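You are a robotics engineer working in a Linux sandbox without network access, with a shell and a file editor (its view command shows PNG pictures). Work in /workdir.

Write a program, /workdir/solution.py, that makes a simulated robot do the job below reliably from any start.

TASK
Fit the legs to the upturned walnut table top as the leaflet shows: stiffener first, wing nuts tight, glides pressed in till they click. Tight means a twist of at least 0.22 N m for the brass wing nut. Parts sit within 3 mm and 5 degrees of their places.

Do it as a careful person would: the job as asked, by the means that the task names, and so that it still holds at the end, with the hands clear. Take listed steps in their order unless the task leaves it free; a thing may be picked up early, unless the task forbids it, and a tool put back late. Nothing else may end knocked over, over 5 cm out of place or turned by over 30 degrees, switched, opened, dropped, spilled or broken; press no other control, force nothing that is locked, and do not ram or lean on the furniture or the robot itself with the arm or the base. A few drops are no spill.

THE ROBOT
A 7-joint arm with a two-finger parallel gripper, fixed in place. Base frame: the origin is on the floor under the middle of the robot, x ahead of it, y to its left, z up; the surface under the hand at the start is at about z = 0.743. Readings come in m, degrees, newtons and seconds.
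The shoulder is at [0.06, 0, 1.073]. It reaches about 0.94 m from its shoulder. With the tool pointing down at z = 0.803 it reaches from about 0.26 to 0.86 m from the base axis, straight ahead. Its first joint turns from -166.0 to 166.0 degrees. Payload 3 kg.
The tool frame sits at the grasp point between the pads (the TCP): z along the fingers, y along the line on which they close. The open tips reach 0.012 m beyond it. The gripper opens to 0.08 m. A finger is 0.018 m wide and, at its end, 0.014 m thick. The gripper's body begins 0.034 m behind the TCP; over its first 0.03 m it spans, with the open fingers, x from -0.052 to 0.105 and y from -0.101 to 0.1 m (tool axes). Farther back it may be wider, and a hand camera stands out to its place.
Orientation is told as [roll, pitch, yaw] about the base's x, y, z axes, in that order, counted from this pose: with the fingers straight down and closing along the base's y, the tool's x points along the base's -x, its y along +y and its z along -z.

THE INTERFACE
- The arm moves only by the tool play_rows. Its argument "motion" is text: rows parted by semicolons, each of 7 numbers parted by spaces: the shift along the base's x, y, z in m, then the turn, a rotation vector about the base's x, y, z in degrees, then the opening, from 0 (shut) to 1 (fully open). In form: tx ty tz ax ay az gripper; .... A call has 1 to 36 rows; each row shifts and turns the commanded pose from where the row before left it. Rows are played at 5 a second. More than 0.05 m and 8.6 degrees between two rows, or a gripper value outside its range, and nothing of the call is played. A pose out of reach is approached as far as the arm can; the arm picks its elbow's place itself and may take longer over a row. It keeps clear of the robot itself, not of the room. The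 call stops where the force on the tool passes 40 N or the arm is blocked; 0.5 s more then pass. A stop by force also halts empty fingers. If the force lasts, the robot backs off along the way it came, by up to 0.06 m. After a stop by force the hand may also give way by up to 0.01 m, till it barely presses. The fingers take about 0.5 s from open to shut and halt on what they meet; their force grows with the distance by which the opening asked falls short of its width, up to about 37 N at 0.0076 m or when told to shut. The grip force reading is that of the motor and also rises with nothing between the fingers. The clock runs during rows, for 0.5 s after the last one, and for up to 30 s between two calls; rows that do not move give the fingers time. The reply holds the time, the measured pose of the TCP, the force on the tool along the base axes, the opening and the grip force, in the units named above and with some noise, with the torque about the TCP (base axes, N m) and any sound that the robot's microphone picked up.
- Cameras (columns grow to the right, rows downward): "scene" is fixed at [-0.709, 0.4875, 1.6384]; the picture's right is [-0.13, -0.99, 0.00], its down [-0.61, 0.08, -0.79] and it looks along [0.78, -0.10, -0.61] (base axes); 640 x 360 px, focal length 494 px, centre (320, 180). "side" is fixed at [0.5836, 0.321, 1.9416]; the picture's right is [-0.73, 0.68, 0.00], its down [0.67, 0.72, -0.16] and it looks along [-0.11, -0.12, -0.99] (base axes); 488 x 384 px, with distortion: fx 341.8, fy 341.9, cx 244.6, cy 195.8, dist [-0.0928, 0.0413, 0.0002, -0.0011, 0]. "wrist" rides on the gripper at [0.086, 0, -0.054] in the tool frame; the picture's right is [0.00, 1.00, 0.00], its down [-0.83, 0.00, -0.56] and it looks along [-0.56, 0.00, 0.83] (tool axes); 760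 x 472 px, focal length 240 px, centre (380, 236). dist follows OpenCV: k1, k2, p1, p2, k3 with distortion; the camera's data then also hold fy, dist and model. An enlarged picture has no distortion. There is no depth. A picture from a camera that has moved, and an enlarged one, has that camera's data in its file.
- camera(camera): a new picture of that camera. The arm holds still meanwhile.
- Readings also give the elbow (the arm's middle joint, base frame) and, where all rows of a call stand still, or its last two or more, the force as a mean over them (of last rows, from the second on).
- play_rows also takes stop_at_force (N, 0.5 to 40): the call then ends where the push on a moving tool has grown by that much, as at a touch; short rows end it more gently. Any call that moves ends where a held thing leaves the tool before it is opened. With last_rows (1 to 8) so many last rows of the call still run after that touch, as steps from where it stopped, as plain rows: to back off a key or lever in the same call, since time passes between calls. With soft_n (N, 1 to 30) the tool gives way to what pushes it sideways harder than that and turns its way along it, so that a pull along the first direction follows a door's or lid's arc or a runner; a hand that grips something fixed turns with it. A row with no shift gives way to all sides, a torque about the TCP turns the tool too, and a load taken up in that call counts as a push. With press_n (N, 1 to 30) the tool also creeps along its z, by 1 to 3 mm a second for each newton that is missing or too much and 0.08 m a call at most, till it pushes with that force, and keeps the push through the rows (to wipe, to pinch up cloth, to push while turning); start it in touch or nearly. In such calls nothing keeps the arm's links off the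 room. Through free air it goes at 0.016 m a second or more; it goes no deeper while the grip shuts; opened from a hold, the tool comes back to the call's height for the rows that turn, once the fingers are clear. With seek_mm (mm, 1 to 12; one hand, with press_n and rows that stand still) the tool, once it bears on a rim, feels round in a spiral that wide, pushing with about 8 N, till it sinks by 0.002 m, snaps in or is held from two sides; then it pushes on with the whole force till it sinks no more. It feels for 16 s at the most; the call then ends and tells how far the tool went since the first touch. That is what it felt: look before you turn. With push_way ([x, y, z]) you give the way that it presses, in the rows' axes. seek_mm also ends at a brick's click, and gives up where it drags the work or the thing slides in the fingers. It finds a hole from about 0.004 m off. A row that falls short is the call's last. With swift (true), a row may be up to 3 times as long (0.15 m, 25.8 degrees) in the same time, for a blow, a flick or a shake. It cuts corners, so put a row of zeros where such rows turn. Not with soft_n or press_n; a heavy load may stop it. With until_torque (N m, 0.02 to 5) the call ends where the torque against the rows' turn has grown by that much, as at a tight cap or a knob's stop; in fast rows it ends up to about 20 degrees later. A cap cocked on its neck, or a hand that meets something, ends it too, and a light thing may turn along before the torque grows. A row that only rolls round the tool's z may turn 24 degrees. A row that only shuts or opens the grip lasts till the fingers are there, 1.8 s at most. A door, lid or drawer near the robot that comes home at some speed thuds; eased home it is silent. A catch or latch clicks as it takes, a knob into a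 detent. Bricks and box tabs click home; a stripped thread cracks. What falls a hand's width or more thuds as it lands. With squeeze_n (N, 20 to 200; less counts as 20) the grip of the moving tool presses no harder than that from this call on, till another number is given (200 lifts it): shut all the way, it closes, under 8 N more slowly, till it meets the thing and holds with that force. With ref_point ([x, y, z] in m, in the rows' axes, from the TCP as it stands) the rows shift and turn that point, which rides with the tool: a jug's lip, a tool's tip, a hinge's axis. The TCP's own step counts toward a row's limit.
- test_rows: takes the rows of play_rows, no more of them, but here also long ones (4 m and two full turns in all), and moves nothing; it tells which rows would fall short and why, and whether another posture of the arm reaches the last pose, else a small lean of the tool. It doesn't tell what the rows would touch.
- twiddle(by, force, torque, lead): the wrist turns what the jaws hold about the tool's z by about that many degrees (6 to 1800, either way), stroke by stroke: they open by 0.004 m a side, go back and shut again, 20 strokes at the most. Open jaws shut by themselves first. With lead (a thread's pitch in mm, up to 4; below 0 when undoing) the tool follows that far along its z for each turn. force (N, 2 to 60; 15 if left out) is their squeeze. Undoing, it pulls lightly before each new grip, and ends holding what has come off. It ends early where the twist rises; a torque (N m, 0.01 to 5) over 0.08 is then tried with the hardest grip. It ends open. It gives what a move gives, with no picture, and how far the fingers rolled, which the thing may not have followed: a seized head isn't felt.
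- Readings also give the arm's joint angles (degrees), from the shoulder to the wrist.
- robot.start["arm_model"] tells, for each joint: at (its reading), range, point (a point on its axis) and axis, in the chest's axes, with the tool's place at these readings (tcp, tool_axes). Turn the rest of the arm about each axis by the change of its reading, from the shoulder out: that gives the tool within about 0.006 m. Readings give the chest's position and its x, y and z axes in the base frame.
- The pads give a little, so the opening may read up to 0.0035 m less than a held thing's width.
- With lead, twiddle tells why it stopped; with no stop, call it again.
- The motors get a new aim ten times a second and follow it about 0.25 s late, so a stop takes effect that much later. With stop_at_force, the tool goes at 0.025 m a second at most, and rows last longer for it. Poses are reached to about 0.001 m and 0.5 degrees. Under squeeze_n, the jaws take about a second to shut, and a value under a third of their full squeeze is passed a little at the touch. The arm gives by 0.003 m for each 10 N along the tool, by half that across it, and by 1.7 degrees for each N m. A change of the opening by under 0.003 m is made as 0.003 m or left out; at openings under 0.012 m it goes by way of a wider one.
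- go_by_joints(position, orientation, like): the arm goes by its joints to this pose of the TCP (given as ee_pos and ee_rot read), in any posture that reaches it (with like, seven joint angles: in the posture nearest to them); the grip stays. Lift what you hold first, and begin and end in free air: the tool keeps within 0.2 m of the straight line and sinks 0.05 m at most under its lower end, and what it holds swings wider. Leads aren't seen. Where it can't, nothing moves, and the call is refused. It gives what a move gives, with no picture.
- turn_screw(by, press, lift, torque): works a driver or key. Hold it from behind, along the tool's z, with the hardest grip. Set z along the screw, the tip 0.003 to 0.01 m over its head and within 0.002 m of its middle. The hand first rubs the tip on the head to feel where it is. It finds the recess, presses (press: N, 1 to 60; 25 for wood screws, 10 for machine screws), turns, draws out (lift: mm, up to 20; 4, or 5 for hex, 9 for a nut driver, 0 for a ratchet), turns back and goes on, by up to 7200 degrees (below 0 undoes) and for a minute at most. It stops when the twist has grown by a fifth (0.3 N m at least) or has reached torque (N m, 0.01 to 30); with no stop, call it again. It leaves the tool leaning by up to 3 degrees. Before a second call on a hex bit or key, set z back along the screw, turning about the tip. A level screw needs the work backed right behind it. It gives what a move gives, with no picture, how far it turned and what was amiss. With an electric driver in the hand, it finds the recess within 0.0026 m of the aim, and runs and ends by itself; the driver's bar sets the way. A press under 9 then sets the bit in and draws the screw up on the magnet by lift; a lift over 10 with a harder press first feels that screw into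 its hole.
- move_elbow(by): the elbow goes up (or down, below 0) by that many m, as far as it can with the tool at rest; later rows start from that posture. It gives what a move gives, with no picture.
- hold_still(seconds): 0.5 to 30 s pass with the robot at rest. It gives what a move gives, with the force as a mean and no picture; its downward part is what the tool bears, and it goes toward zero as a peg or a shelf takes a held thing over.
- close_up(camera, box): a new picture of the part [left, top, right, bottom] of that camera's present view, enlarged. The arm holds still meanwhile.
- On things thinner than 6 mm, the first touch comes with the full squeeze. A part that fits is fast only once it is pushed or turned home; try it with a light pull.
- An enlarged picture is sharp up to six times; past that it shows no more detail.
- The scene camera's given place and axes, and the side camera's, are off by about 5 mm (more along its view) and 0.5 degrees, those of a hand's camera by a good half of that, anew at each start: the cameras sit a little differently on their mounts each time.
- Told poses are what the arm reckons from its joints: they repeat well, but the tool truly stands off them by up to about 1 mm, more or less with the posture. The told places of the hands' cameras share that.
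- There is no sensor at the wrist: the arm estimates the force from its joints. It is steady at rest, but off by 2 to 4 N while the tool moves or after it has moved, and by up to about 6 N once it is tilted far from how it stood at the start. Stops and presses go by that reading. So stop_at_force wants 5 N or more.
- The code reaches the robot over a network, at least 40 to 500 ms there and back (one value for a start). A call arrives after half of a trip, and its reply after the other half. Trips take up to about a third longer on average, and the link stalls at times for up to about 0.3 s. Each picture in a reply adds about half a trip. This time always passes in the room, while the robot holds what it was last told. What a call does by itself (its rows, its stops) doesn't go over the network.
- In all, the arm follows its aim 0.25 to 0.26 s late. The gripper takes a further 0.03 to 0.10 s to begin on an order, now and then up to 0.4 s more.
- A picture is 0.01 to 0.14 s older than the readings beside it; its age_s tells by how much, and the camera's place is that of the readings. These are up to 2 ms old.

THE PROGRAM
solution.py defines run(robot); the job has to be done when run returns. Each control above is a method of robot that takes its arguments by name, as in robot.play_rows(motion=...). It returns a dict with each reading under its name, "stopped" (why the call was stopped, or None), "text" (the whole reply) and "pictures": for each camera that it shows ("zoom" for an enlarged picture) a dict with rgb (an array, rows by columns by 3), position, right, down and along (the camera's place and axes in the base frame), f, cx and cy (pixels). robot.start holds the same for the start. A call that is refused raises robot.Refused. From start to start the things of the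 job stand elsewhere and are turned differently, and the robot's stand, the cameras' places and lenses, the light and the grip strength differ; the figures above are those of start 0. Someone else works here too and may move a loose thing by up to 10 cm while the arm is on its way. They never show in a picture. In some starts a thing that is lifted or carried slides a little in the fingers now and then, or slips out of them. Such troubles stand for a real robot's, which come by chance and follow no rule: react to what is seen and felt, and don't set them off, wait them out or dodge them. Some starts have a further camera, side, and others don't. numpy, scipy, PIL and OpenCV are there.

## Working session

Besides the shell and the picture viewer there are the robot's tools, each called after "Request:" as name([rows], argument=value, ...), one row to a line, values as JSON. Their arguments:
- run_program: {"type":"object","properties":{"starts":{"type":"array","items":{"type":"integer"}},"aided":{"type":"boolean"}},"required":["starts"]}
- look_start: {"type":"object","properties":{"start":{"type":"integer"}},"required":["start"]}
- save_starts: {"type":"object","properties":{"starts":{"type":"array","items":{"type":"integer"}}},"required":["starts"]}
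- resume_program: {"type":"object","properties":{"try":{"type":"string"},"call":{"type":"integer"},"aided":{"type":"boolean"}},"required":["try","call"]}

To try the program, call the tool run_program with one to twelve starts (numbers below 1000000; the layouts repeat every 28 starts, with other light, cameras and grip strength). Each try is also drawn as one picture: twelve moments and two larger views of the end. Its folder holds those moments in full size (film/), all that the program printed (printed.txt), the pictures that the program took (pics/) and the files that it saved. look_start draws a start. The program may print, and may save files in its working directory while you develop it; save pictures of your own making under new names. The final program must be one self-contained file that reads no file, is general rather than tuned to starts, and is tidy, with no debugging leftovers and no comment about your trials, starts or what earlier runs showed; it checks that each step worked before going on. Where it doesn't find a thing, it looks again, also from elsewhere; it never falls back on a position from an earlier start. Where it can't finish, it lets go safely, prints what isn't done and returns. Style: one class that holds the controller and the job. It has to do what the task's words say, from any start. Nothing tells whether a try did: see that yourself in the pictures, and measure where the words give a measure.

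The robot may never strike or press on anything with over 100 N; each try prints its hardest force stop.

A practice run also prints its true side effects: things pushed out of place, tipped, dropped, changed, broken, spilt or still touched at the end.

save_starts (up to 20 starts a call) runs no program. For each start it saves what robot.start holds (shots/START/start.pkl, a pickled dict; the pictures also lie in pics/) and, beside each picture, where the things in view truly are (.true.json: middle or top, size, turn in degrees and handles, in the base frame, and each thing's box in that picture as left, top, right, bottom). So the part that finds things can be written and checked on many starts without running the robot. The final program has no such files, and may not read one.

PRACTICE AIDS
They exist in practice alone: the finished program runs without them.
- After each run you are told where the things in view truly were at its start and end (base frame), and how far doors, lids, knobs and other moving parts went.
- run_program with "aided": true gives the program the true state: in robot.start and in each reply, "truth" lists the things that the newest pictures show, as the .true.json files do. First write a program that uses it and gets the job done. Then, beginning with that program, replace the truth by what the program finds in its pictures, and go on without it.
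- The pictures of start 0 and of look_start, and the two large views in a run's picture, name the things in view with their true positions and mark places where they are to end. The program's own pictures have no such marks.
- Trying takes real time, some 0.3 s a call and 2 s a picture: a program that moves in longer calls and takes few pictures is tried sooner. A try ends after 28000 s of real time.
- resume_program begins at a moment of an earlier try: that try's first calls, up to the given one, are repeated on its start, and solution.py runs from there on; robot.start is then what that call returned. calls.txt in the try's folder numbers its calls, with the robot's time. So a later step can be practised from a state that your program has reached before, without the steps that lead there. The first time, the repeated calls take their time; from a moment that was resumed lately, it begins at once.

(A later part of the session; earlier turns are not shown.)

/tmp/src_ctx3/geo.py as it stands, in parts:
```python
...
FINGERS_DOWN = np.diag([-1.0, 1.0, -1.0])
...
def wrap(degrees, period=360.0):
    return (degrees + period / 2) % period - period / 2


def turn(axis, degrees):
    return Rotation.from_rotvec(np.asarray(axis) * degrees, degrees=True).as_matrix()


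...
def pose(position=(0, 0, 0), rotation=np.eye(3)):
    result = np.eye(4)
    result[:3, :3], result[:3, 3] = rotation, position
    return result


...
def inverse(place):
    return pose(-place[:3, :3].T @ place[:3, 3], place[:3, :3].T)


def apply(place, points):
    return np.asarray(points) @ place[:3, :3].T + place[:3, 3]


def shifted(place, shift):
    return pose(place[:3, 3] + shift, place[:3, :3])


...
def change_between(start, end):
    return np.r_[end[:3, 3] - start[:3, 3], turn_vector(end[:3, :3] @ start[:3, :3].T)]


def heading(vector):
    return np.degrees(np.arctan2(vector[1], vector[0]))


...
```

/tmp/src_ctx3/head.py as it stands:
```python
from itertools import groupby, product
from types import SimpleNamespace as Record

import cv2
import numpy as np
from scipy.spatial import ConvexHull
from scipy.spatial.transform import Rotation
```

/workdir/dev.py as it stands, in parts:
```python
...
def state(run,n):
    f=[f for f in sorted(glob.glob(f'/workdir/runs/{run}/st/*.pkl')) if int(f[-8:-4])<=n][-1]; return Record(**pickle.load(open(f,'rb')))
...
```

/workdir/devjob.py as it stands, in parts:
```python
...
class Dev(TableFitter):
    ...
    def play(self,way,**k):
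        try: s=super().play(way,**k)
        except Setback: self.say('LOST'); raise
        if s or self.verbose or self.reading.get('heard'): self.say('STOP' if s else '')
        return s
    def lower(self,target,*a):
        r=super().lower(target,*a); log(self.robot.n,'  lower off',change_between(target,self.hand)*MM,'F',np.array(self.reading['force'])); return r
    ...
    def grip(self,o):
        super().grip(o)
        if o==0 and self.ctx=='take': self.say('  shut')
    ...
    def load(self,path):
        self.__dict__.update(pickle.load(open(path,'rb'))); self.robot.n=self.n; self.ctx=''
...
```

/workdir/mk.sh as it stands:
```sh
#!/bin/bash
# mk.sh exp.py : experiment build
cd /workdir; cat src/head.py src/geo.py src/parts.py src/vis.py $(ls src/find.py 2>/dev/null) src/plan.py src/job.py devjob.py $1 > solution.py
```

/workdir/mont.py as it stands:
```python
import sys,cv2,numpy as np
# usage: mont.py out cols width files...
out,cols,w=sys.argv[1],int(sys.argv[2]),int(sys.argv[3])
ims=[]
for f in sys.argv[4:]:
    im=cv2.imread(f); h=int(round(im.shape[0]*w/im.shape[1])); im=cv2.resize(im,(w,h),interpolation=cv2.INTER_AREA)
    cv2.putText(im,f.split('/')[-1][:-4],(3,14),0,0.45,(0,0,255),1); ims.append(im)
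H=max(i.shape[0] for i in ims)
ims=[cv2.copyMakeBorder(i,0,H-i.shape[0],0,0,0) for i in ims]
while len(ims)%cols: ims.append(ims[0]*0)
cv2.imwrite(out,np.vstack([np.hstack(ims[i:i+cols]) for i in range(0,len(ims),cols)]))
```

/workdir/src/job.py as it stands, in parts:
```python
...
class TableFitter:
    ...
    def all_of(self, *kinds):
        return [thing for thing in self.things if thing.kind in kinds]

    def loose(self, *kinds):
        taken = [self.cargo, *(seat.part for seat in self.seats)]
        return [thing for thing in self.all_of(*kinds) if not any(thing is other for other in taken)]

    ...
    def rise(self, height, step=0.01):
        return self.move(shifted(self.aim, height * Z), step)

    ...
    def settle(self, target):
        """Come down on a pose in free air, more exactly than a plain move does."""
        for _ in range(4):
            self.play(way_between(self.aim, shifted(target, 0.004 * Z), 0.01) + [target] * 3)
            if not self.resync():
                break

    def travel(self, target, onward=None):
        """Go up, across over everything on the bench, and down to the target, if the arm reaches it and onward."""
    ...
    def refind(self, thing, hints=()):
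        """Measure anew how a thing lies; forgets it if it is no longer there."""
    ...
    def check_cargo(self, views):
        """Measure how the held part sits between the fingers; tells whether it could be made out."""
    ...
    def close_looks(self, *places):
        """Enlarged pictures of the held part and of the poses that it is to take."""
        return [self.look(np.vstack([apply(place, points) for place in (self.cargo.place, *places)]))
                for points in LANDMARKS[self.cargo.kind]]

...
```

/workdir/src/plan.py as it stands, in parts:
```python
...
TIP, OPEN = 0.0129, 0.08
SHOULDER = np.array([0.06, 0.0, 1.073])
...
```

```bash
cd /workdir; cut -c1-230 runs/023_start2/log.txt | head -130; ls runs/023_start2/dbg | tr '\n' ' '
```

```text
243 MOVE washer [-351.9  -29.8   -4.6] yaw 90 tilt 0.1 seat lean 10 cost 1.2 w 0.024 [0. 0. 0.] 0.4s
243 >> take washer washer t=0
244 test every row is in reach
249    refind washer OK [-352.7  -29.1   -4.7] yaw 90 tilt 0.4 sup 0.90 shown 1.00 ovl 0.75 | 2nd washer 0.47 0.70 tilt 0
253   lower off [ 0.32  0.18 -0.29 -0.37 -0.1   0.05] F [-0.8  1.1  0.9]
254   lower off [ 0.12  0.28  0.21 -0.37 -0.1   0.05] F [ 0.  -0.1  0.3]
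255 STOP pos [473.  333.4 781.6] lag [0. 0. 0. 0. 0. 0.] F [-0.04 -0.44  3.07] T [ 0.05 -0.02  0.15] w 0.0 stopped in row 1: the force on the tool passed its limit at 40 N (the readings are from after the stop); the commanded pose
255   shut pos [473.  333.4 781.6] lag [0. 0. 0. 0. 0. 0.] F [-0.04 -0.44  3.07] T [ 0.05 -0.02  0.15] w 0.0 stopped in row 1: the force on the tool passed its limit at 40 N (the readings are from after the stop); the commanded po
256 SETBACK in take the fingers haven't got hold of the part
256 >> recover t=18
260    refind washer NO [-352.   -36.2   -4.8] yaw 90 tilt 0.1 sup 0.24 shown 1.00 ovl 0.00 | 2nd washer 0.24 0.00 tilt 0
260 forget washer [-352.7  -29.1   -4.7] yaw 90 tilt 0.4
261    scan washer OK [-334.8  -18.6  -12.7] yaw 90 tilt 0.2 sup 0.76 shown 1.00 ovl 0.81 | 2nd washer 0.79 0.72 tilt 0
261 >> survey t=24
261 MOVE washer [-334.8  -18.6  -12.7] yaw 90 tilt 0.2 seat lean 0 cost 8.0 w 0.024 [0. 0. 0.] 0.2s
261 >> take washer washer t=24
267    refind washer OK [-335.5  -19.2  -12.8] yaw 90 tilt 0.8 sup 0.74 shown 1.00 ovl 0.58 | 2nd washer 0.39 0.51 tilt 0
271   lower off [-0.5   0.33 -0.21  0.1   0.02  0.01] F [-0.3  2.4 -0.4]
272 STOP pos [480.7 316.7 771.8] lag [0. 0. 0. 0. 0. 0.] F [0.4 2.5 1.3] T [-0.09 -0.02  0.19] w 0.038 stopped in row 11: the force on the tool changed by as much as was asked; the commanded pose now lies on the row's line, as far
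272   lower off [-0.3   0.53  4.29  0.1   0.02  0.01] F [0.4 2.5 1.3]
273   shut pos [480.8 316.7 771.9] lag [0.1 0.  0.1 0.  0.  0. ] F [0.46 2.49 1.46] T [-0.1  -0.03  0.18] w 0.0222  
274 >> insert washer t=45
277    check_cargo washer OK slip [ 1.72 -0.07 -2.8   0.99  2.71  0.25] sup 0.68 shown 0.57 ovl 0.52 | 2nd washer 0.54 0.52 tilt 0
277   host top [ 0.47  0.29  0.03 -0.   -0.   -0.  ] sup 0.88
279   lower off [-0.54 -0.51 -0.31 -0.34 -0.12 -0.28] F [-3.5 -0.7  0.8]
280    check_cargo washer OK slip [-1.74  0.    1.17  1.25 -3.12  0.34] sup 0.95 shown 0.39 ovl 0.79 | 2nd washer 0.47 0.79 tilt 7
284    refind washer OK [-145.7  -39.2    4.3] yaw 44 tilt 0.7 sup 0.95 shown 0.59 ovl 0.82 | 2nd washer 0.55 0.74 tilt 1
284 MOVE washer [-351.8   30.2   -4.6] yaw 90 tilt 0.2 seat lean 10 cost 1.1 w 0.024 [0. 0. 0.] 0.5s
284 >> take washer washer t=64
290    refind washer OK [-352.3   30.1   -4.7] yaw 90 tilt 0.4 sup 0.96 shown 1.00 ovl 0.77 | 2nd washer 0.40 0.72 tilt 0
294   lower off [ 0.8  -0.    0.   -0.02  0.1   0.23] F [-1.4  1.  -0.4]
295   lower off [ 0.7  -0.2  -0.6  -0.07  0.19  0.23] F [-0.7  2.   0.3]
296   shut pos [530.4 331.9 779.4] lag [ 0.7  -0.1  -0.1  -0.03  0.09  0.19] F [-0.56  1.73  0.71] T [-0.16 -0.11  0.09] w 0.0222  
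297 >> insert washer t=81
299 forget washer [-194.5   37.4   89. ] yaw 101 tilt 0.3
299 LOST pos [537.5 174.5 873.1] lag [0. 0. 0. 0. 0. 0.] F [-0.1  1.2 -1.1] T [-0.13 -0.01 -0.05] w 0.0 stopped in row 10: the held thing left the tool; the commanded pose is now the measured one thud
299 SETBACK in line_up the part has slipped out of the fingers
299 >> recover t=84
303    scan washer OK [-233.8   33.5  -30.9] yaw 90 tilt 0.2 sup 0.82 shown 1.00 ovl 0.81 | 2nd glide 0.35 0.55 tilt 179
303 >> survey t=87
303 MOVE washer [-233.8   33.5  -30.9] yaw 90 tilt 0.2 seat lean 10 cost 7.4 w 0.024 [0. 0. 0.] 0.3s
303 >> take washer washer t=88
309    refind washer OK [-234.6   33.7  -30.6] yaw 90 tilt 0.3 sup 0.91 shown 1.00 ovl 0.76 | 2nd washer 0.27 0.49 tilt 0
313   lower off [-0.15 -0.31 -0.16 -0.17 -0.23 -0.28] F [-0.4  1.5  0.1]
314 STOP pos [533.8 215.  753.7] lag [0. 0. 0. 0. 0. 0.] F [0.9 2.3 0.2] T [-0.01  0.08  0.26] w 0.038 stopped in row 13: the force on the tool changed by as much as was asked; the commanded pose now lies on the row's line, as far
314   lower off [-0.25 -0.21  4.24 -0.17 -0.23 -0.28] F [0.9 2.3 0.2]
315   shut pos [533.8 215.  753.7] lag [0. 0. 0. 0. 0. 0.] F [0.35 2.34 0.03] T [0.02 0.04 0.25] w 0.022  
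316 >> insert washer t=102
319    check_cargo washer OK slip [-0.03 -0.04 -0.11  0.19 -0.02  0.03] sup 0.99 shown 0.61 ovl 0.71 | 2nd washer 0.73 0.70 tilt 2
319   host top [-0.47  0.4   0.03 -0.   -0.   -0.02] sup 0.89
322   lower off [ 0.41  0.38 -0.17  0.17  0.24  0.  ] F [-0.1  1.3 -0.3]
323    check_cargo washer OK slip [ 0.18  0.03 -0.14  0.1   0.09  0.03] sup 0.99 shown 0.38 ovl 0.61 | 2nd washer 0.40 0.62 tilt 6
327    refind washer OK [-144.8   40.9    6.4] yaw 150 tilt 0.4 sup 0.97 shown 0.64 ovl 0.78 | 2nd washer 0.58 0.75 tilt 0
327 MOVE washer [-352.   -89.8   -4.6] yaw 90 tilt 0.1 seat lean 10 cost 1.1 w 0.024 [0. 0. 0.] 0.5s
327 >> take washer washer t=124
333    refind washer OK [-352.5  -91.    -4.4] yaw 90 tilt 0.4 sup 0.93 shown 1.00 ovl 0.84 | 2nd washer 0.45 0.71 tilt 0
337   lower off [ 0.18  0.63 -0.08 -0.25  0.14  0.02] F [0.  2.2 0.3]
338   lower off [-0.02  0.13 -0.08 -0.25  0.14  0.02] F [-0.7  1.1  0.8]
339   shut pos [408.7 333.  779.8] lag [ 0.1   0.1  -0.   -0.21  0.15 -0.01] F [-0.66  1.04  0.56] T [-0.01 -0.03  0.1 ] w 0.0015  
340 SETBACK in take the fingers haven't got hold of the part
340 >> recover t=141
344    refind washer NO [-359.1 -103.1   -4.9] yaw 90 tilt 0.3 sup 0.22 shown 1.00 ovl 0.00 | 2nd washer 0.18 0.00 tilt 0
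344 forget washer [-352.5  -91.    -4.4] yaw 90 tilt 0.4
345    scan glide NO [-298.  -220.3  -28.5] yaw 149 tilt 47.6 sup 0.26 shown 0.25 ovl 0.57 | 2nd glide 0.24 0.56 tilt 48
346    scan glide NO [-349.  -187.2  -28.6] yaw 8 tilt 48.2 sup 0.16 shown 0.85 ovl 0.42 | 2nd glide 0.15 0.29 tilt 48
346 >> survey t=150
350    scan glide NO [264.6 307.6 -18.1] yaw -104 tilt 90.2 sup 0.43 shown 1.00 ovl 0.08 | 2nd glide 0.40 0.10 tilt 90
351    scan washer NO [249.2 302.1 -31.3] yaw 90 tilt 0.2 sup 0.38 shown 1.00 ovl 0.16 | 2nd glide 0.31 0.15 tilt 90
355    scan glide NO [-331.   -70.6  -28.5] yaw 66 tilt 47.6 sup 0.52 shown 1.00 ovl 0.30 | 2nd glide 0.52 0.29 tilt 47
356    scan glide NO [191.4 310.8 -18. ] yaw -101 tilt 90.0 sup 0.38 shown 0.86 ovl 0.15 | 2nd glide 0.37 0.14 tilt 90
360    scan glide NO [126.4 170.4 -28.9] yaw 165 tilt 49.2 sup 0.56 shown 0.96 ovl 0.33 | 2nd glide 0.34 0.23 tilt 48
361    scan glide NO [205.2 326.8 -28.5] yaw -112 tilt 47.8 sup 0.27 shown 1.00 ovl 0.10 | 2nd glide 0.25 0.07 tilt 90
365    scan washer NO [163.9 224.8 -31. ] yaw 90 tilt 0.2 sup 0.34 shown 1.00 ovl 0.43 | 2nd glide 0.31 0.57 tilt 90
366    scan glide NO [126.7 170.5 -28.8] yaw 166 tilt 48.4 sup 0.42 shown 1.00 ovl 0.39 | 2nd glide 0.29 0.45 tilt 48
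370    scan washer NO [ 531.7 -112.1   -5. ] yaw 90 tilt 0.4 sup 0.14 shown 1.00 ovl 0.50 | 2nd glide 0.11 0.62 tilt 90
371    scan glide NO [587.8  64.1 -31.4] yaw 90 tilt 0.1 sup 0.10 shown 1.00 ovl 0.37 | 2nd glide 0.09 0.48 tilt 48
375    scan washer NO [ 618.6 -137.   -31.4] yaw 90 tilt 0.0 sup 0.14 shown 1.00 ovl 0.47 | 2nd glide 0.12 0.47 tilt 0
376    scan glide NO [593.8 -57.9 -31.1] yaw 90 tilt 0.2 sup 0.12 shown 1.00 ovl 0.28 | 2nd washer 0.11 0.47 tilt 0
380    scan glide OK [-328.3  -79.1  -28.8] yaw 102 tilt 48.6 sup 0.59 shown 1.00 ovl 0.63 | 2nd glide 0.57 0.63 tilt 48
381    scan glide NO [131.1 255.  -18.1] yaw -77 tilt 89.7 sup 0.37 shown 1.00 ovl 0.11 | 2nd washer 0.35 0.19 tilt 0
385    scan glide NO [-295.2  -75.3   -0.4] yaw 101 tilt 90.4 sup 0.53 shown 1.00 ovl 0.59 | 2nd glide 0.51 0.57 tilt 90
386    scan glide OK [-323.4  -76.2  -28.6] yaw 98 tilt 48.0 sup 0.64 shown 1.00 ovl 0.65 | 2nd glide 0.53 0.65 tilt 49
390    scan glide NO [110.1 -63.4  13.1] yaw 89 tilt 90.2 sup 0.12 shown 1.00 ovl 0.00 | 2nd glide 0.12 0.01 tilt 90
391    scan glide NO [143.8 281.2 -18.1] yaw 81 tilt 91.1 sup 0.38 shown 0.95 ovl 0.59 | 2nd glide 0.35 0.49 tilt 90
395    scan glide NO [-332.9  -72.1  -28.5] yaw 90 tilt 48.2 sup 0.64 shown 1.00 ovl 0.37 | 2nd glide 0.58 0.37 tilt 48
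396    scan washer NO [-570.9 -167.7   -4.9] yaw 90 tilt 0.4 sup 0.33 shown 1.00 ovl 0.24 | 2nd washer 0.33 0.26 tilt 0
396 MOVE washer [-351.3   89.9   -4.3] yaw 90 tilt 0.3 seat lean 10 cost 1.2 w 0.024 [0. 0. 0.] 0.5s
396 >> take washer washer t=237
400    scan glide NO [-204.1 -195.7  -17.9] yaw -69 tilt 89.9 sup 0.23 shown 0.85 ovl 0.52 | 2nd washer 0.21 0.75 tilt 0
401    scan glide NO [-443.  -210.   -17.7] yaw 100 tilt 89.8 sup 0.09 shown 1.00 ovl 0.60 | 2nd glide 0.09 0.63 tilt 90
404    refind washer OK [-353.2   89.    -4.8] yaw 90 tilt 0.4 sup 0.92 shown 1.00 ovl 0.82 | 2nd washer 0.32 0.64 tilt 0
408   lower off [-0.14  0.2   0.32 -0.11 -0.05 -0.4 ] F [ 0.   2.5 -0.7]
409   lower off [-0.04  0.5  -0.08 -0.11 -0.05 -0.3 ] F [-0.3  2.4 -0.3]
410   shut pos [588.6 334.  779.3] lag [ 0.1   0.5  -0.1  -0.1  -0.06 -0.3 ] F [-0.3   2.4  -0.33] T [-0.11  0.09  0.14] w 0.0227  
411 >> insert washer t=258
414    check_cargo washer OK slip [ 0.18 -0.11 -0.39  0.35 -0.14  0.05] sup 0.96 shown 0.35 ovl 0.75 | 2nd washer 0.61 0.77 tilt 3
414   host top [ 0.35  0.32  0.01  0.   -0.   -0.01] sup 0.85
417   lower off [ 0.27 -0.1  -0.37 -0.14  0.13 -0.04] F [-0.9  1.4  0.5]
418    check_cargo washer OK slip [ -0.56  -0.    -0.64  -0.19 -16.45  -0.11] sup 0.86 shown 0.40 ovl 0.69 | 2nd washer 0.37 0.61 tilt 1
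422    refind washer OK [144.2 -38.9   4.5] yaw -14 tilt 0.5 sup 0.95 shown 0.63 ovl 0.89 | 2nd washer 0.59 0.81 tilt 1
422 SETBACK no washer is to be seen
422 >> recover t=281
426    scan washer NO [101.1 163.1  -5.1] yaw 90 tilt 0.3 sup 0.27 shown 0.78 ovl 0.32 | 2nd glide 0.25 0.43 tilt 48
427    scan glide NO [  87.5 -197.9  -18. ] yaw 55 tilt 90.0 sup 0.19 shown 0.83 ovl 0.63 | 2nd glide 0.17 0.50 tilt 90
427 >> survey t=287
431    scan glide NO [-331.4  -70.   -28.6] yaw 66 tilt 47.3 sup 0.54 shown 1.00 ovl 0.50 | 2nd glide 0.52 0.48 tilt 48
432    scan glide NO [188.8 316.3 -18.1] yaw 73 tilt 89.6 sup 0.55 shown 0.26 ovl 0.23 | 2nd glide 0.53 0.46 tilt 90
436    scan glide NO [127.6 170.6 -28.9] yaw 165 tilt 48.7 sup 0.45 shown 1.00 ovl 0.32 | 2nd glide 0.41 0.53 tilt 48
437    scan glide NO [205.2 327.6 -28.7] yaw -112 tilt 47.6 sup 0.29 shown 1.00 ovl 0.17 | 2nd glide 0.26 0.14 tilt 48
441    scan glide NO [271.6 311.5 -18.3] yaw -113 tilt 90.2 sup 0.47 shown 1.00 ovl 0.13 | 2nd glide 0.35 0.15 tilt 90
442    scan washer NO [249.7 301.8 -31. ] yaw 90 tilt 0.1 sup 0.42 shown 1.00 ovl 0.19 | 2nd glide 0.32 0.53 tilt 90
446    scan glide NO [183.3 237.1 -18.1] yaw -77 tilt 89.6 sup 0.32 shown 1.00 ovl 0.22 | 2nd glide 0.29 0.19 tilt 90
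447    scan glide NO [126.9 170.4 -28.7] yaw 165 tilt 48.2 sup 0.39 shown 1.00 ovl 0.39 | 2nd glide 0.28 0.67 tilt 48
451    scan glide NO [585.8 -39.9 -31.4] yaw 90 tilt 0.3 sup 0.11 shown 1.00 ovl 0.44 | 2nd washer 0.10 0.50 tilt 0
452    scan glide NO [584.7  70.1 -31.5] yaw 90 tilt 0.3 sup 0.11 shown 1.00 ovl 0.50 | 2nd glide 0.09 0.61 tilt 90
456    scan glide NO [ 591.8 -133.1  -31.1] yaw 90 tilt 0.2 sup 0.13 shown 1.00 ovl 0.47 | 2nd washer 0.11 0.47 tilt 0
457    scan glide NO [591.8 -79.9 -31.2] yaw 90 tilt 0.2 sup 0.14 shown 1.00 ovl 0.34 | 2nd glide 0.11 0.40 tilt 48
461    scan glide NO [-307.2  -73.7   -0.3] yaw 79 tilt 90.1 sup 0.56 shown 1.00 ovl 0.58 | 2nd glide 0.53 0.64 tilt 90
462    scan washer NO [115.8 259.9 -31.1] yaw 90 tilt 0.3 sup 0.36 shown 1.00 ovl 0.18 | 2nd glide 0.34 0.11 tilt 90
466    scan glide NO [-297.2  -71.8   -0.3] yaw 89 tilt 90.3 sup 0.55 shown 1.00 ovl 0.60 | 2nd glide 0.53 0.57 tilt 90
467    scan glide OK [-325.2  -77.2  -28.9] yaw 100 tilt 48.1 sup 0.64 shown 1.00 ovl 0.64 | 2nd glide 0.59 0.64 tilt 48
471    scan glide NO [144.5 282.  -18.2] yaw 81 tilt 91.2 sup 0.37 shown 0.98 ovl 0.59 | 2nd glide 0.33 0.31 tilt 48
472    scan glide NO [147.3 305.3 -18. ] yaw 81 tilt 90.4 sup 0.36 shown 1.00 ovl 0.51 | 2nd glide 0.30 0.21 tilt 90
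476    scan glide OK [-331.1  -71.9  -28.5] yaw 91 tilt 48.0 sup 0.65 shown 1.00 ovl 0.54 | 2nd glide 0.52 0.56 tilt 48
477    scan glide NO [-610.4 -173.5  -28.9] yaw 1 tilt 48.6 sup 0.39 shown 1.00 ovl 0.01 | 2nd washer 0.37 0.22 tilt 0
477 SETBACK no washer is to be seen
Traceback (most recent call last):
  File "solution.py", line 1678, in dev_run
    try: c.work()
         ~~~~~~^^
0249_refind_washer_ok.jpg 0260_refind_washer_no.jpg 0261_scan_washer_ok.jpg 0267_refind_washer_ok.jpg 0277_check_cargo_washer_ok.jpg 0277_host0.jpg 0280_check_cargo_washer_ok.jpg 0284_refind_washer_ok.jpg 0290_refind_washer_ok.jpg 0303_scan_washer_ok.jpg 0309_refind_washer_ok.jpg 0319_check_cargo_washer_ok.jpg 0319_host0.jpg 0323_check_cargo_washer_ok.jpg 0327_refind_washer_ok.jpg 0333_refind_washer_ok.jpg 0344_refind_washer_no.jpg 0345_scan_glide_no.jpg 0346_scan_glide_no.jpg 0350_scan_glide_no.jpg 0351_scan_washer_no.jpg 0355_scan_glide_no.jpg 0356_scan_glide_no.jpg 0360_scan_glide_no.jpg 0361_scan_glide_no.jpg 0365_scan_washer_no.jpg 0366_scan_glide_no.jpg 0370_scan_washer_no.jpg 0371_scan_glide_no.jpg 0375_scan_washer_no.jpg 0376_scan_glide_no.jpg 0380_scan_glide_ok.jpg 0381_scan_glide_no.jpg 0385_scan_glide_no.jpg 0386_scan_glide_ok.jpg 0390_scan_glide_no.jpg 0391_scan_glide_no.jpg 0395_scan_glide_no.jpg 0396_scan_washer_no.jpg 0400_scan_glide_no.jpg 0401_scan_glide_no.jpg 0404_refind_washer_ok.jpg 0414_check_cargo_washer_ok.jpg 0414_host0.jpg 0418_check_cargo_washer_ok.jpg 0422_refind_washer_ok.jpg 0426_scan_washer_no.jpg 0427_scan_glide_no.jpg 0431_scan_glide_no.jpg 0432_scan_glide_no.jpg 0436_scan_glide_no.jpg 0437_scan_glide_no.jpg 0441_scan_glide_no.jpg 0442_scan_washer_no.jpg 0446_scan_glide_no.jpg 0447_scan_glide_no.jpg 0451_scan_glide_no.jpg 0452_scan_glide_no.jpg 0456_scan_glide_no.jpg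 0457_scan_glide_no.jpg 0461_scan_glide_no.jpg 0462_scan_washer_no.jpg 0466_scan_glide_no.jpg 0467_scan_glide_ok.jpg 0471_scan_glide_no.jpg 0472_scan_glide_no.jpg 0476_scan_glide_ok.jpg 0477_scan_glide_no.jpg 
```

```bash
cd /workdir; python mont.py /tmp/a.png 3 500 runs/023_start2/dbg/{0249*,0260*,0261*,0333*,0344*,0380*}.jpg
```

```text
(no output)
```

View /tmp/a.png

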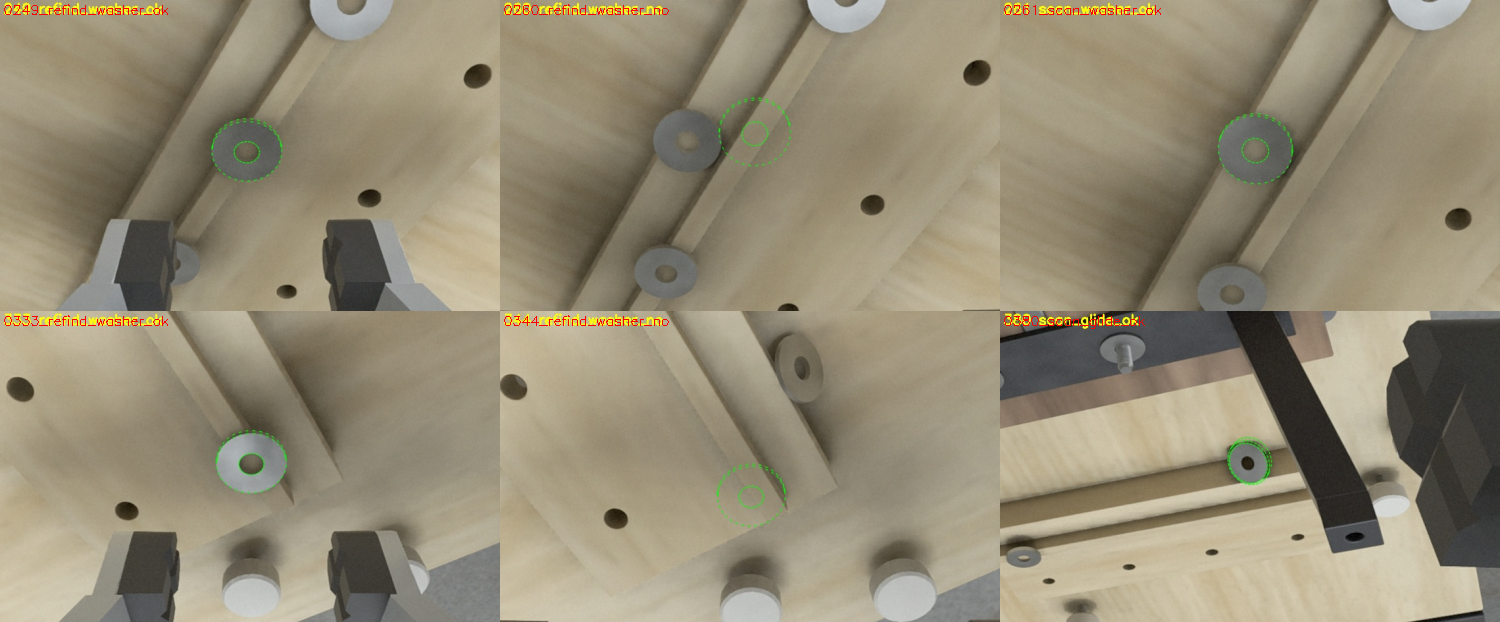

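```bash
cd /workdir; cat > /tmp/e1.py <<'E'
def run(robot):
    c=Dev(robot); c.load('/workdir/runs/021_start2/st/c0243.pkl')
    ws=sorted(c.loose('washer'),key=lambda w:w.place[0,3])
    holder=c.all_of('holder')[0]
    plans=[[(8.3,0,0.0),(8.3,0,0.019),(5,0,0.022)],[(3.5,0,0.022),(3.5,10,0.022),(3.5,0,0.020),(3.5,0,0.0)],[(7,0,0.021),(7,0,0.0),(5,0,0.0)],[(5,10,0.021),(5,0,0.018)]]
    for w,plan in zip(ws,plans):
      try:
        for reach,lean,ask in plan:
            yaw=heading(holder.place[:3,1]); yaw=heading(w.place[:3,3]-SHOULDER)+wrap(yaw-heading(w.place[:3,3]-SHOULDER),180)
            def hand():
                R=turn(Z,yaw)@turn(Y,lean)@FINGERS_DOWN
                return pose(apply(w.place,(0,0,0.001))-R@(0,0,TIP-reach/1000),R)
            c.opening=0.038
            c.travel(shifted(hand(),0.05*Z))
            if not c.refind(w): break
            if w.place[2,3]<0.764: break
            h=hand(); c.settle(shifted(h,0.02*Z)); c.lower(h,0.002)
            c.grip(0.028); c.grip(ask); W=[c.width]; F=c.reading['finger_force']; st=c.reading['stopped']
            c.rise(0.015,0.005); W.append(c.width)
            for k in range(3):
                c.play([shifted(c.aim,0.02*Z),shifted(c.aim,0.04*Z),shifted(c.aim,0.02*Z),c.aim]+[c.aim]*20); W.append(c.width)
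            c.cargo=w; c.held=inverse(h)@w.place; w.place=c.hand@c.held; c.ctx='check_cargo'
            print(reach,lean,ask,np.array(W)*1e3,F,st and st[:60])
            if c.width>0.01: c.check_cargo(c.close_looks())
            c.cargo=None; c.ctx=''
            c.lower(shifted(h,0.0005*Z),0.002); c.grip(0.032); w.place=pose(h[:3,3]*(1,1,0)+(0,0,0.7665)+h[:3,2]*(1,1,0)*(TIP-reach/1000)); c.rise(0.03)
      except Setback as e: print(e); c.cargo=None
E
./mk.sh /tmp/e1.py
```

```text
(no output)
```

Request:
resume_program(try="021_start2", call=243)

```text
start 2: the program ran to its end; ended at 750 s after 187 calls; force stops 0; side effects: none; picture: runs/024_start2/film.png
truly, at the start (base frame, m): steel stiffener middle [0.576, -0.378, 0.747], turned 8.0 degrees; steel leg frame middle [0.491, 0.252, 0.8], turned -96.0 degrees; steel leg frame middle [0.452, -0.293, 0.8], turned -89.0 degrees; wide washer middle [0.41, 0.332, 0.767], turned -90.0 degrees; wide washer middle [0.47, 0.332, 0.767], turned -90.0 degrees; wide washer middle [0.53, 0.332, 0.767], turned -90.0 degrees; wide washer middle [0.59, 0.332, 0.767], turned -90.0 degrees; brass wing nut middle [0.466, -0.502, 0.75], turned -39.0 degrees; white glide middle [0.71, 0.395, 0.75], turned 121.0 degrees; brass wing nut middle [0.589, -0.48, 0.75], turned -17.0 degrees; white glide middle [0.321, 0.309, 0.75], turned 0.0 degrees; brass wing nut middle [0.615, -0.302, 0.75], turned 90.0 degrees; white glide middle [0.346, 0.368, 0.75], turned -92.0 degrees; brass wing nut middle [0.691, -0.27, 0.75], turned 123.0 degrees; white glide middle [0.59, 0.471, 0.75], turned 146.0 degrees; walnut table top middle [0.5, -0.02, 0.766], turned -90.0 degrees
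truly, at the end (base frame, m): steel stiffener middle [0.5, -0.022, 0.764], turned 90.0 degrees; steel leg frame middle [0.499, 0.124, 0.831], turned -90.0 degrees; steel leg frame middle [0.499, -0.164, 0.831], turned -90.0 degrees; wide washer middle [0.41, 0.332, 0.767], turned -90.0 degrees; wide washer middle [0.469, 0.331, 0.767], turned -75.0 degrees; wide washer middle [0.53, 0.333, 0.767], turned -90.0 degrees; wide washer middle [0.589, 0.333, 0.767], turned -90.0 degrees; brass wing nut middle [0.466, -0.502, 0.75], turned -39.0 degrees; white glide middle [0.71, 0.395, 0.75], turned 121.0 degrees; brass wing nut middle [0.589, -0.48, 0.75], turned -17.0 degrees; white glide middle [0.321, 0.309, 0.75], turned 0.0 degrees; brass wing nut middle [0.615, -0.302, 0.75], turned 90.0 degrees; white glide middle [0.346, 0.368, 0.75], turned -92.0 degrees; white glide middle [0.59, 0.471, 0.75], turned 146.0 degrees; fittings holder middle [0.5, 0.36, 0.753], turned -90.0 degrees; walnut table top middle [0.5, -0.02, 0.766], turned -90.0 degrees
8.3 0 0.0 [23. 23. 23. 23. 23.] 31.9 None
8.3 0 0.019 [23.2 23.2 23.2 23.2 23.2] 18.5 None
5 0 0.022 [23.5 23.5 23.5 23.5 23.5] 9.6 None
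3.5 0 0.022 [23. 23. 23. 23. 23.] 3.2 None
3.5 10 0.022 [23. 23. 23. 23. 23.] 3.9 None
3.5 0 0.02 [22.7 22.7 22.7 22.7 22.7] 12.5 None
3.5 0 0.0 [22.2 22.2 22.2 22.2 22.2] 31.9 None
7 0 0.021 [23.2 23.2 23.2 23.2 23.2] 12.2 None
7 0 0.0 [22.7 22.7 22.7 22.7 22.7] 32.1 None
5 0 0.0 [22.7 22.7 22.7 22.7 22.7] 32.6 None
5 10 0.021 [23.2 23.2 23.2 23.2 23.2] 11.7 None
5 0 0.018 [23. 23. 23. 23. 23.] 25.8 None
```

```bash
cd /workdir; cut -c1-200 runs/024_start2/log.txt | head -60; python - <<'E'
exec(open('dev.py').read())
s=state('021_start2',243); print(s.things[0].place, change_between(np.eye(4),inverse(pose((0.0861, 0, -0.0543), turn(Y, -34.216) @ turn(Z, 90)))@s.mount))
for t in s.things: print(t.kind,t.place[:3,3],heading(t.place[:3,0]))
E
grep -n "^25[0-6] \|^33[6-9] " runs/023_start2/calls.txt | cut -c1-250
```

```text
244 test every row is in reach
246    refind washer OK [-352.   -89.4   -4.5] yaw 90 tilt 0.4 sup 0.84 shown 1.00 ovl 0.79 | 2nd washer 0.41 0.73 tilt 0
248   lower off [ 0.63 -0.02 -0.39 -0.2  -0.2   0.12] F [-0.3  1.5  0.1]
255    check_cargo washer OK slip [ 0.81 -0.03 -0.89  0.88  0.53  0.  ] sup 0.95 shown 0.78 ovl 0.75 | 2nd washer 0.65 0.74 tilt 2
256   lower off [ 0.53 -0.22 -0.19 -0.2  -0.2   0.12] F [-0.3 -0.2  0.8]
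261    refind washer OK [-351.8  -89.5   -4.7] yaw 90 tilt 0.5 sup 0.85 shown 1.00 ovl 0.79 | 2nd washer 0.35 0.63 tilt 0
263   lower off [ 0.46 -0.29 -0.26 -0.2  -0.2   0.12] F [-0.1  0.2  0.7]
270    check_cargo washer OK slip [ 0.47 -0.03 -0.6   0.78  0.55  0.  ] sup 0.89 shown 0.79 ovl 0.75 | 2nd washer 0.43 0.75 tilt 2
271   lower off [-0.04  0.11 -0.16 -0.2  -0.2   0.12] F [ 0.5  0.8 -0.3]
276    refind washer OK [-351.9  -88.9   -5.8] yaw 90 tilt 1.1 sup 0.85 shown 1.00 ovl 0.80 | 2nd washer 0.36 0.63 tilt 0
278   lower off [ 0.48  0.11 -0.01 -0.2  -0.2   0.12] F [1.1 1.1 1.4]
285    check_cargo washer OK slip [ 1.89 -0.01 -1.74 -0.57  1.36 -0.08] sup 0.80 shown 0.80 ovl 0.75 | 2nd washer 0.43 0.76 tilt 2
286   lower off [ 0.58  0.01 -0.41 -0.2  -0.2   0.12] F [-0.3  0.4 -0.5]
291    refind washer OK [-352.   -29.7   -4.6] yaw 90 tilt 0.2 sup 0.88 shown 1.00 ovl 0.79 | 2nd washer 0.42 0.75 tilt 0
293   lower off [ 0.6   0.46  0.3  -0.2  -0.1   0.12] F [ 0.3  1.2 -0.8]
300    check_cargo washer OK slip [ 0.41 -0.03 -0.3  -0.12  0.03 -0.  ] sup 0.90 shown 0.81 ovl 0.75 | 2nd washer 0.61 0.74 tilt 2
301   lower off [ 0.    0.26 -0.1  -0.2  -0.1   0.12] F [0.  1.3 0.1]
306    refind washer OK [-352.3  -29.6   -4.6] yaw 90 tilt 0.4 sup 0.88 shown 1.00 ovl 0.82 | 2nd washer 0.39 0.76 tilt 0
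309   lower off [ 0.08 -0.26  0.01  0.    0.1   0.13] F [-1.4  0.7  0.1]
316    check_cargo washer OK slip [ 0.23 -0.05 -0.16  0.56  0.09  0.14] sup 0.91 shown 0.81 ovl 0.74 | 2nd washer 0.43 0.75 tilt 3
317   lower off [-0.32 -0.46  0.31  0.    0.1   0.13] F [0.2 1.5 0. ]
322    refind washer OK [-351.8  -30.6   -4.5] yaw 90 tilt 0.3 sup 0.87 shown 1.00 ovl 0.79 | 2nd washer 0.40 0.72 tilt 0
325   lower off [-0.19  0.1  -0.11 -0.1  -0.1   0.13] F [-0.9  1.2 -0.1]
332    check_cargo washer OK slip [-0.16  0.   -0.52 -0.1   0.37 -0.  ] sup 0.88 shown 0.81 ovl 0.75 | 2nd washer 0.51 0.76 tilt 2
333   lower off [-0.09  0.5  -0.21 -0.1  -0.1   0.13] F [0.1 1.2 1.1]
338    refind washer OK [-352.2  -30.4   -4.6] yaw 90 tilt 0.3 sup 0.87 shown 1.00 ovl 0.79 | 2nd washer 0.44 0.73 tilt 0
342   lower off [ 0.7  -0.77 -0.33 -0.1   0.    0.13] F [-0.9  1.  -0.4]
349    check_cargo washer OK slip [ 0.62 -0.07 -0.92  1.5   0.13  0.01] sup 0.88 shown 0.80 ovl 0.74 | 2nd washer 0.52 0.73 tilt 2
350   lower off [ 0.2  -0.67 -0.13 -0.1   0.    0.13] F [-0.4  1.9  0.2]
355    refind washer OK [-352.3   30.5   -4.4] yaw 90 tilt 0.3 sup 0.88 shown 1.00 ovl 0.79 | 2nd washer 0.43 0.73 tilt 0
357   lower off [-0.21 -0.61  0.26 -0.2   0.    0.13] F [ 0.2  1.1 -0.4]
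364    check_cargo washer OK slip [-0.14 -0.04 -0.13  0.98  0.23  0.  ] sup 0.92 shown 0.80 ovl 0.74 | 2nd washer 0.33 0.73 tilt 5
365   lower off [-0.11 -0.51 -0.14 -0.2   0.    0.13] F [-0.2  1.2  0. ]
370    refind washer OK [-351.8   30.7   -4.5] yaw 90 tilt 0.3 sup 0.85 shown 1.00 ovl 0.80 | 2nd washer 0.41 0.72 tilt 0
373   lower off [-0.2   0.23  0.   -0.2   0.    0.13] F [ 0.2  1.1 -0.2]
380    check_cargo washer OK slip [-0.05 -0.03 -0.74  0.65  0.28  0.  ] sup 0.95 shown 0.79 ovl 0.74 | 2nd washer 0.62 0.73 tilt 1
381   lower off [-0.4   0.13 -0.1  -0.2   0.    0.13] F [-0.6  0.8 -0.4]
386    refind washer OK [-352.1   30.4   -4.5] yaw 90 tilt 0.6 sup 0.87 shown 1.00 ovl 0.79 | 2nd washer 0.40 0.74 tilt 0
388   lower off [ 0.32  0.29  0.21 -0.2   0.    0.13] F [-1.   1.1 -0.6]
395    check_cargo washer OK slip [ 0.37  0.01 -0.58 -1.2   0.51 -0.01] sup 0.98 shown 0.80 ovl 0.75 | 2nd washer 0.46 0.75 tilt 2
396   lower off [ 0.02  0.79  0.41 -0.2   0.    0.13] F [-0.4  1.  -0.4]
401    refind washer OK [-352.    91.1   -4.5] yaw 90 tilt 0.3 sup 0.86 shown 1.00 ovl 0.81 | 2nd washer 0.29 0.76 tilt 0
405   lower off [-0.01  0.05  0.12 -0.   -0.1   0.13] F [-0.9  0.6  0.4]
412    check_cargo washer OK slip [ 0.41 -0.03 -0.42  0.48  0.46  0.12] sup 0.90 shown 0.81 ovl 0.75 | 2nd washer 0.44 0.74 tilt 4
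413   lower off [-0.51  0.65 -0.38 -0.   -0.1   0.13] F [-0.9  0.4 -0.2]
418    refind washer OK [-352.5   90.3   -4.4] yaw 90 tilt 0.4 sup 0.93 shown 1.00 ovl 0.80 | 2nd washer 0.33 0.63 tilt 0
420   lower off [ 0.03  0.52  0.02 -0.   -0.2   0.13] F [ 0.   1.  -0.1]
427    check_cargo washer OK slip [ 0.32  0.02 -0.32 -1.08  0.54 -0.01] sup 0.96 shown 0.80 ovl 0.74 | 2nd washer 0.42 0.74 tilt 2
428   lower off [-0.47  0.42  0.32 -0.   -0.2   0.13] F [-0.8  1.6 -0.3]
[[-0.     1.     0.     0.5  ]
 [-1.    -0.     0.    -0.02 ]
 [ 0.    -0.     1.     0.773]
 [ 0.     0.     0.     1.   ]] [-0.003 -0.001 -0.     0.164 -0.066  0.096]
top [ 0.5   -0.02   0.773] -90.00886141858885
leaflet [0.762 0.14  0.742] -105.45235510536426
frame [ 0.5   -0.164  0.773] -90.01404549079575
frame [0.499 0.125 0.773] -90.04747213277359
stiffener [ 0.5   -0.02   0.759] 90.15681084375406
nut [ 0.466 -0.504  0.742] 140.4697386851702
nut [ 0.589 -0.482  0.742] 162.92757643274672
nut [ 0.691 -0.271  0.742] 123.70542472565175
nut [ 0.615 -0.302  0.742] 90.73670517279909
glide [0.321 0.31  0.742] 0.014897721818397635
glide [0.711 0.395 0.742] 0.01779753824555842
washer [0.47  0.332 0.768] 0.02079405905565381
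washer [0.53  0.332 0.768] 0.018964185893684656
glide [0.346 0.369 0.742] 0.01993091333086465
washer [0.59  0.331 0.769] 0.01797660622875477
washer [0.41  0.332 0.768] 0.017553566277184907
holder [0.5   0.36  0.742] -90.12517354076758
glide [0.591 0.472 0.742] 0.015752191658154918
250:250 344.8 s test_rows
251:251 347.0 s play_rows
252:252 348.4 s play_rows
253:253 350.6 s play_rows
254:254 352.4 s play_rows
255:255 353.3 s play_rows
256:256 354.5 s play_rows
336:336 469.4 s play_rows
337:337 471.6 s play_rows
338:338 473.4 s play_rows
339:339 474.6 s play_rows
```

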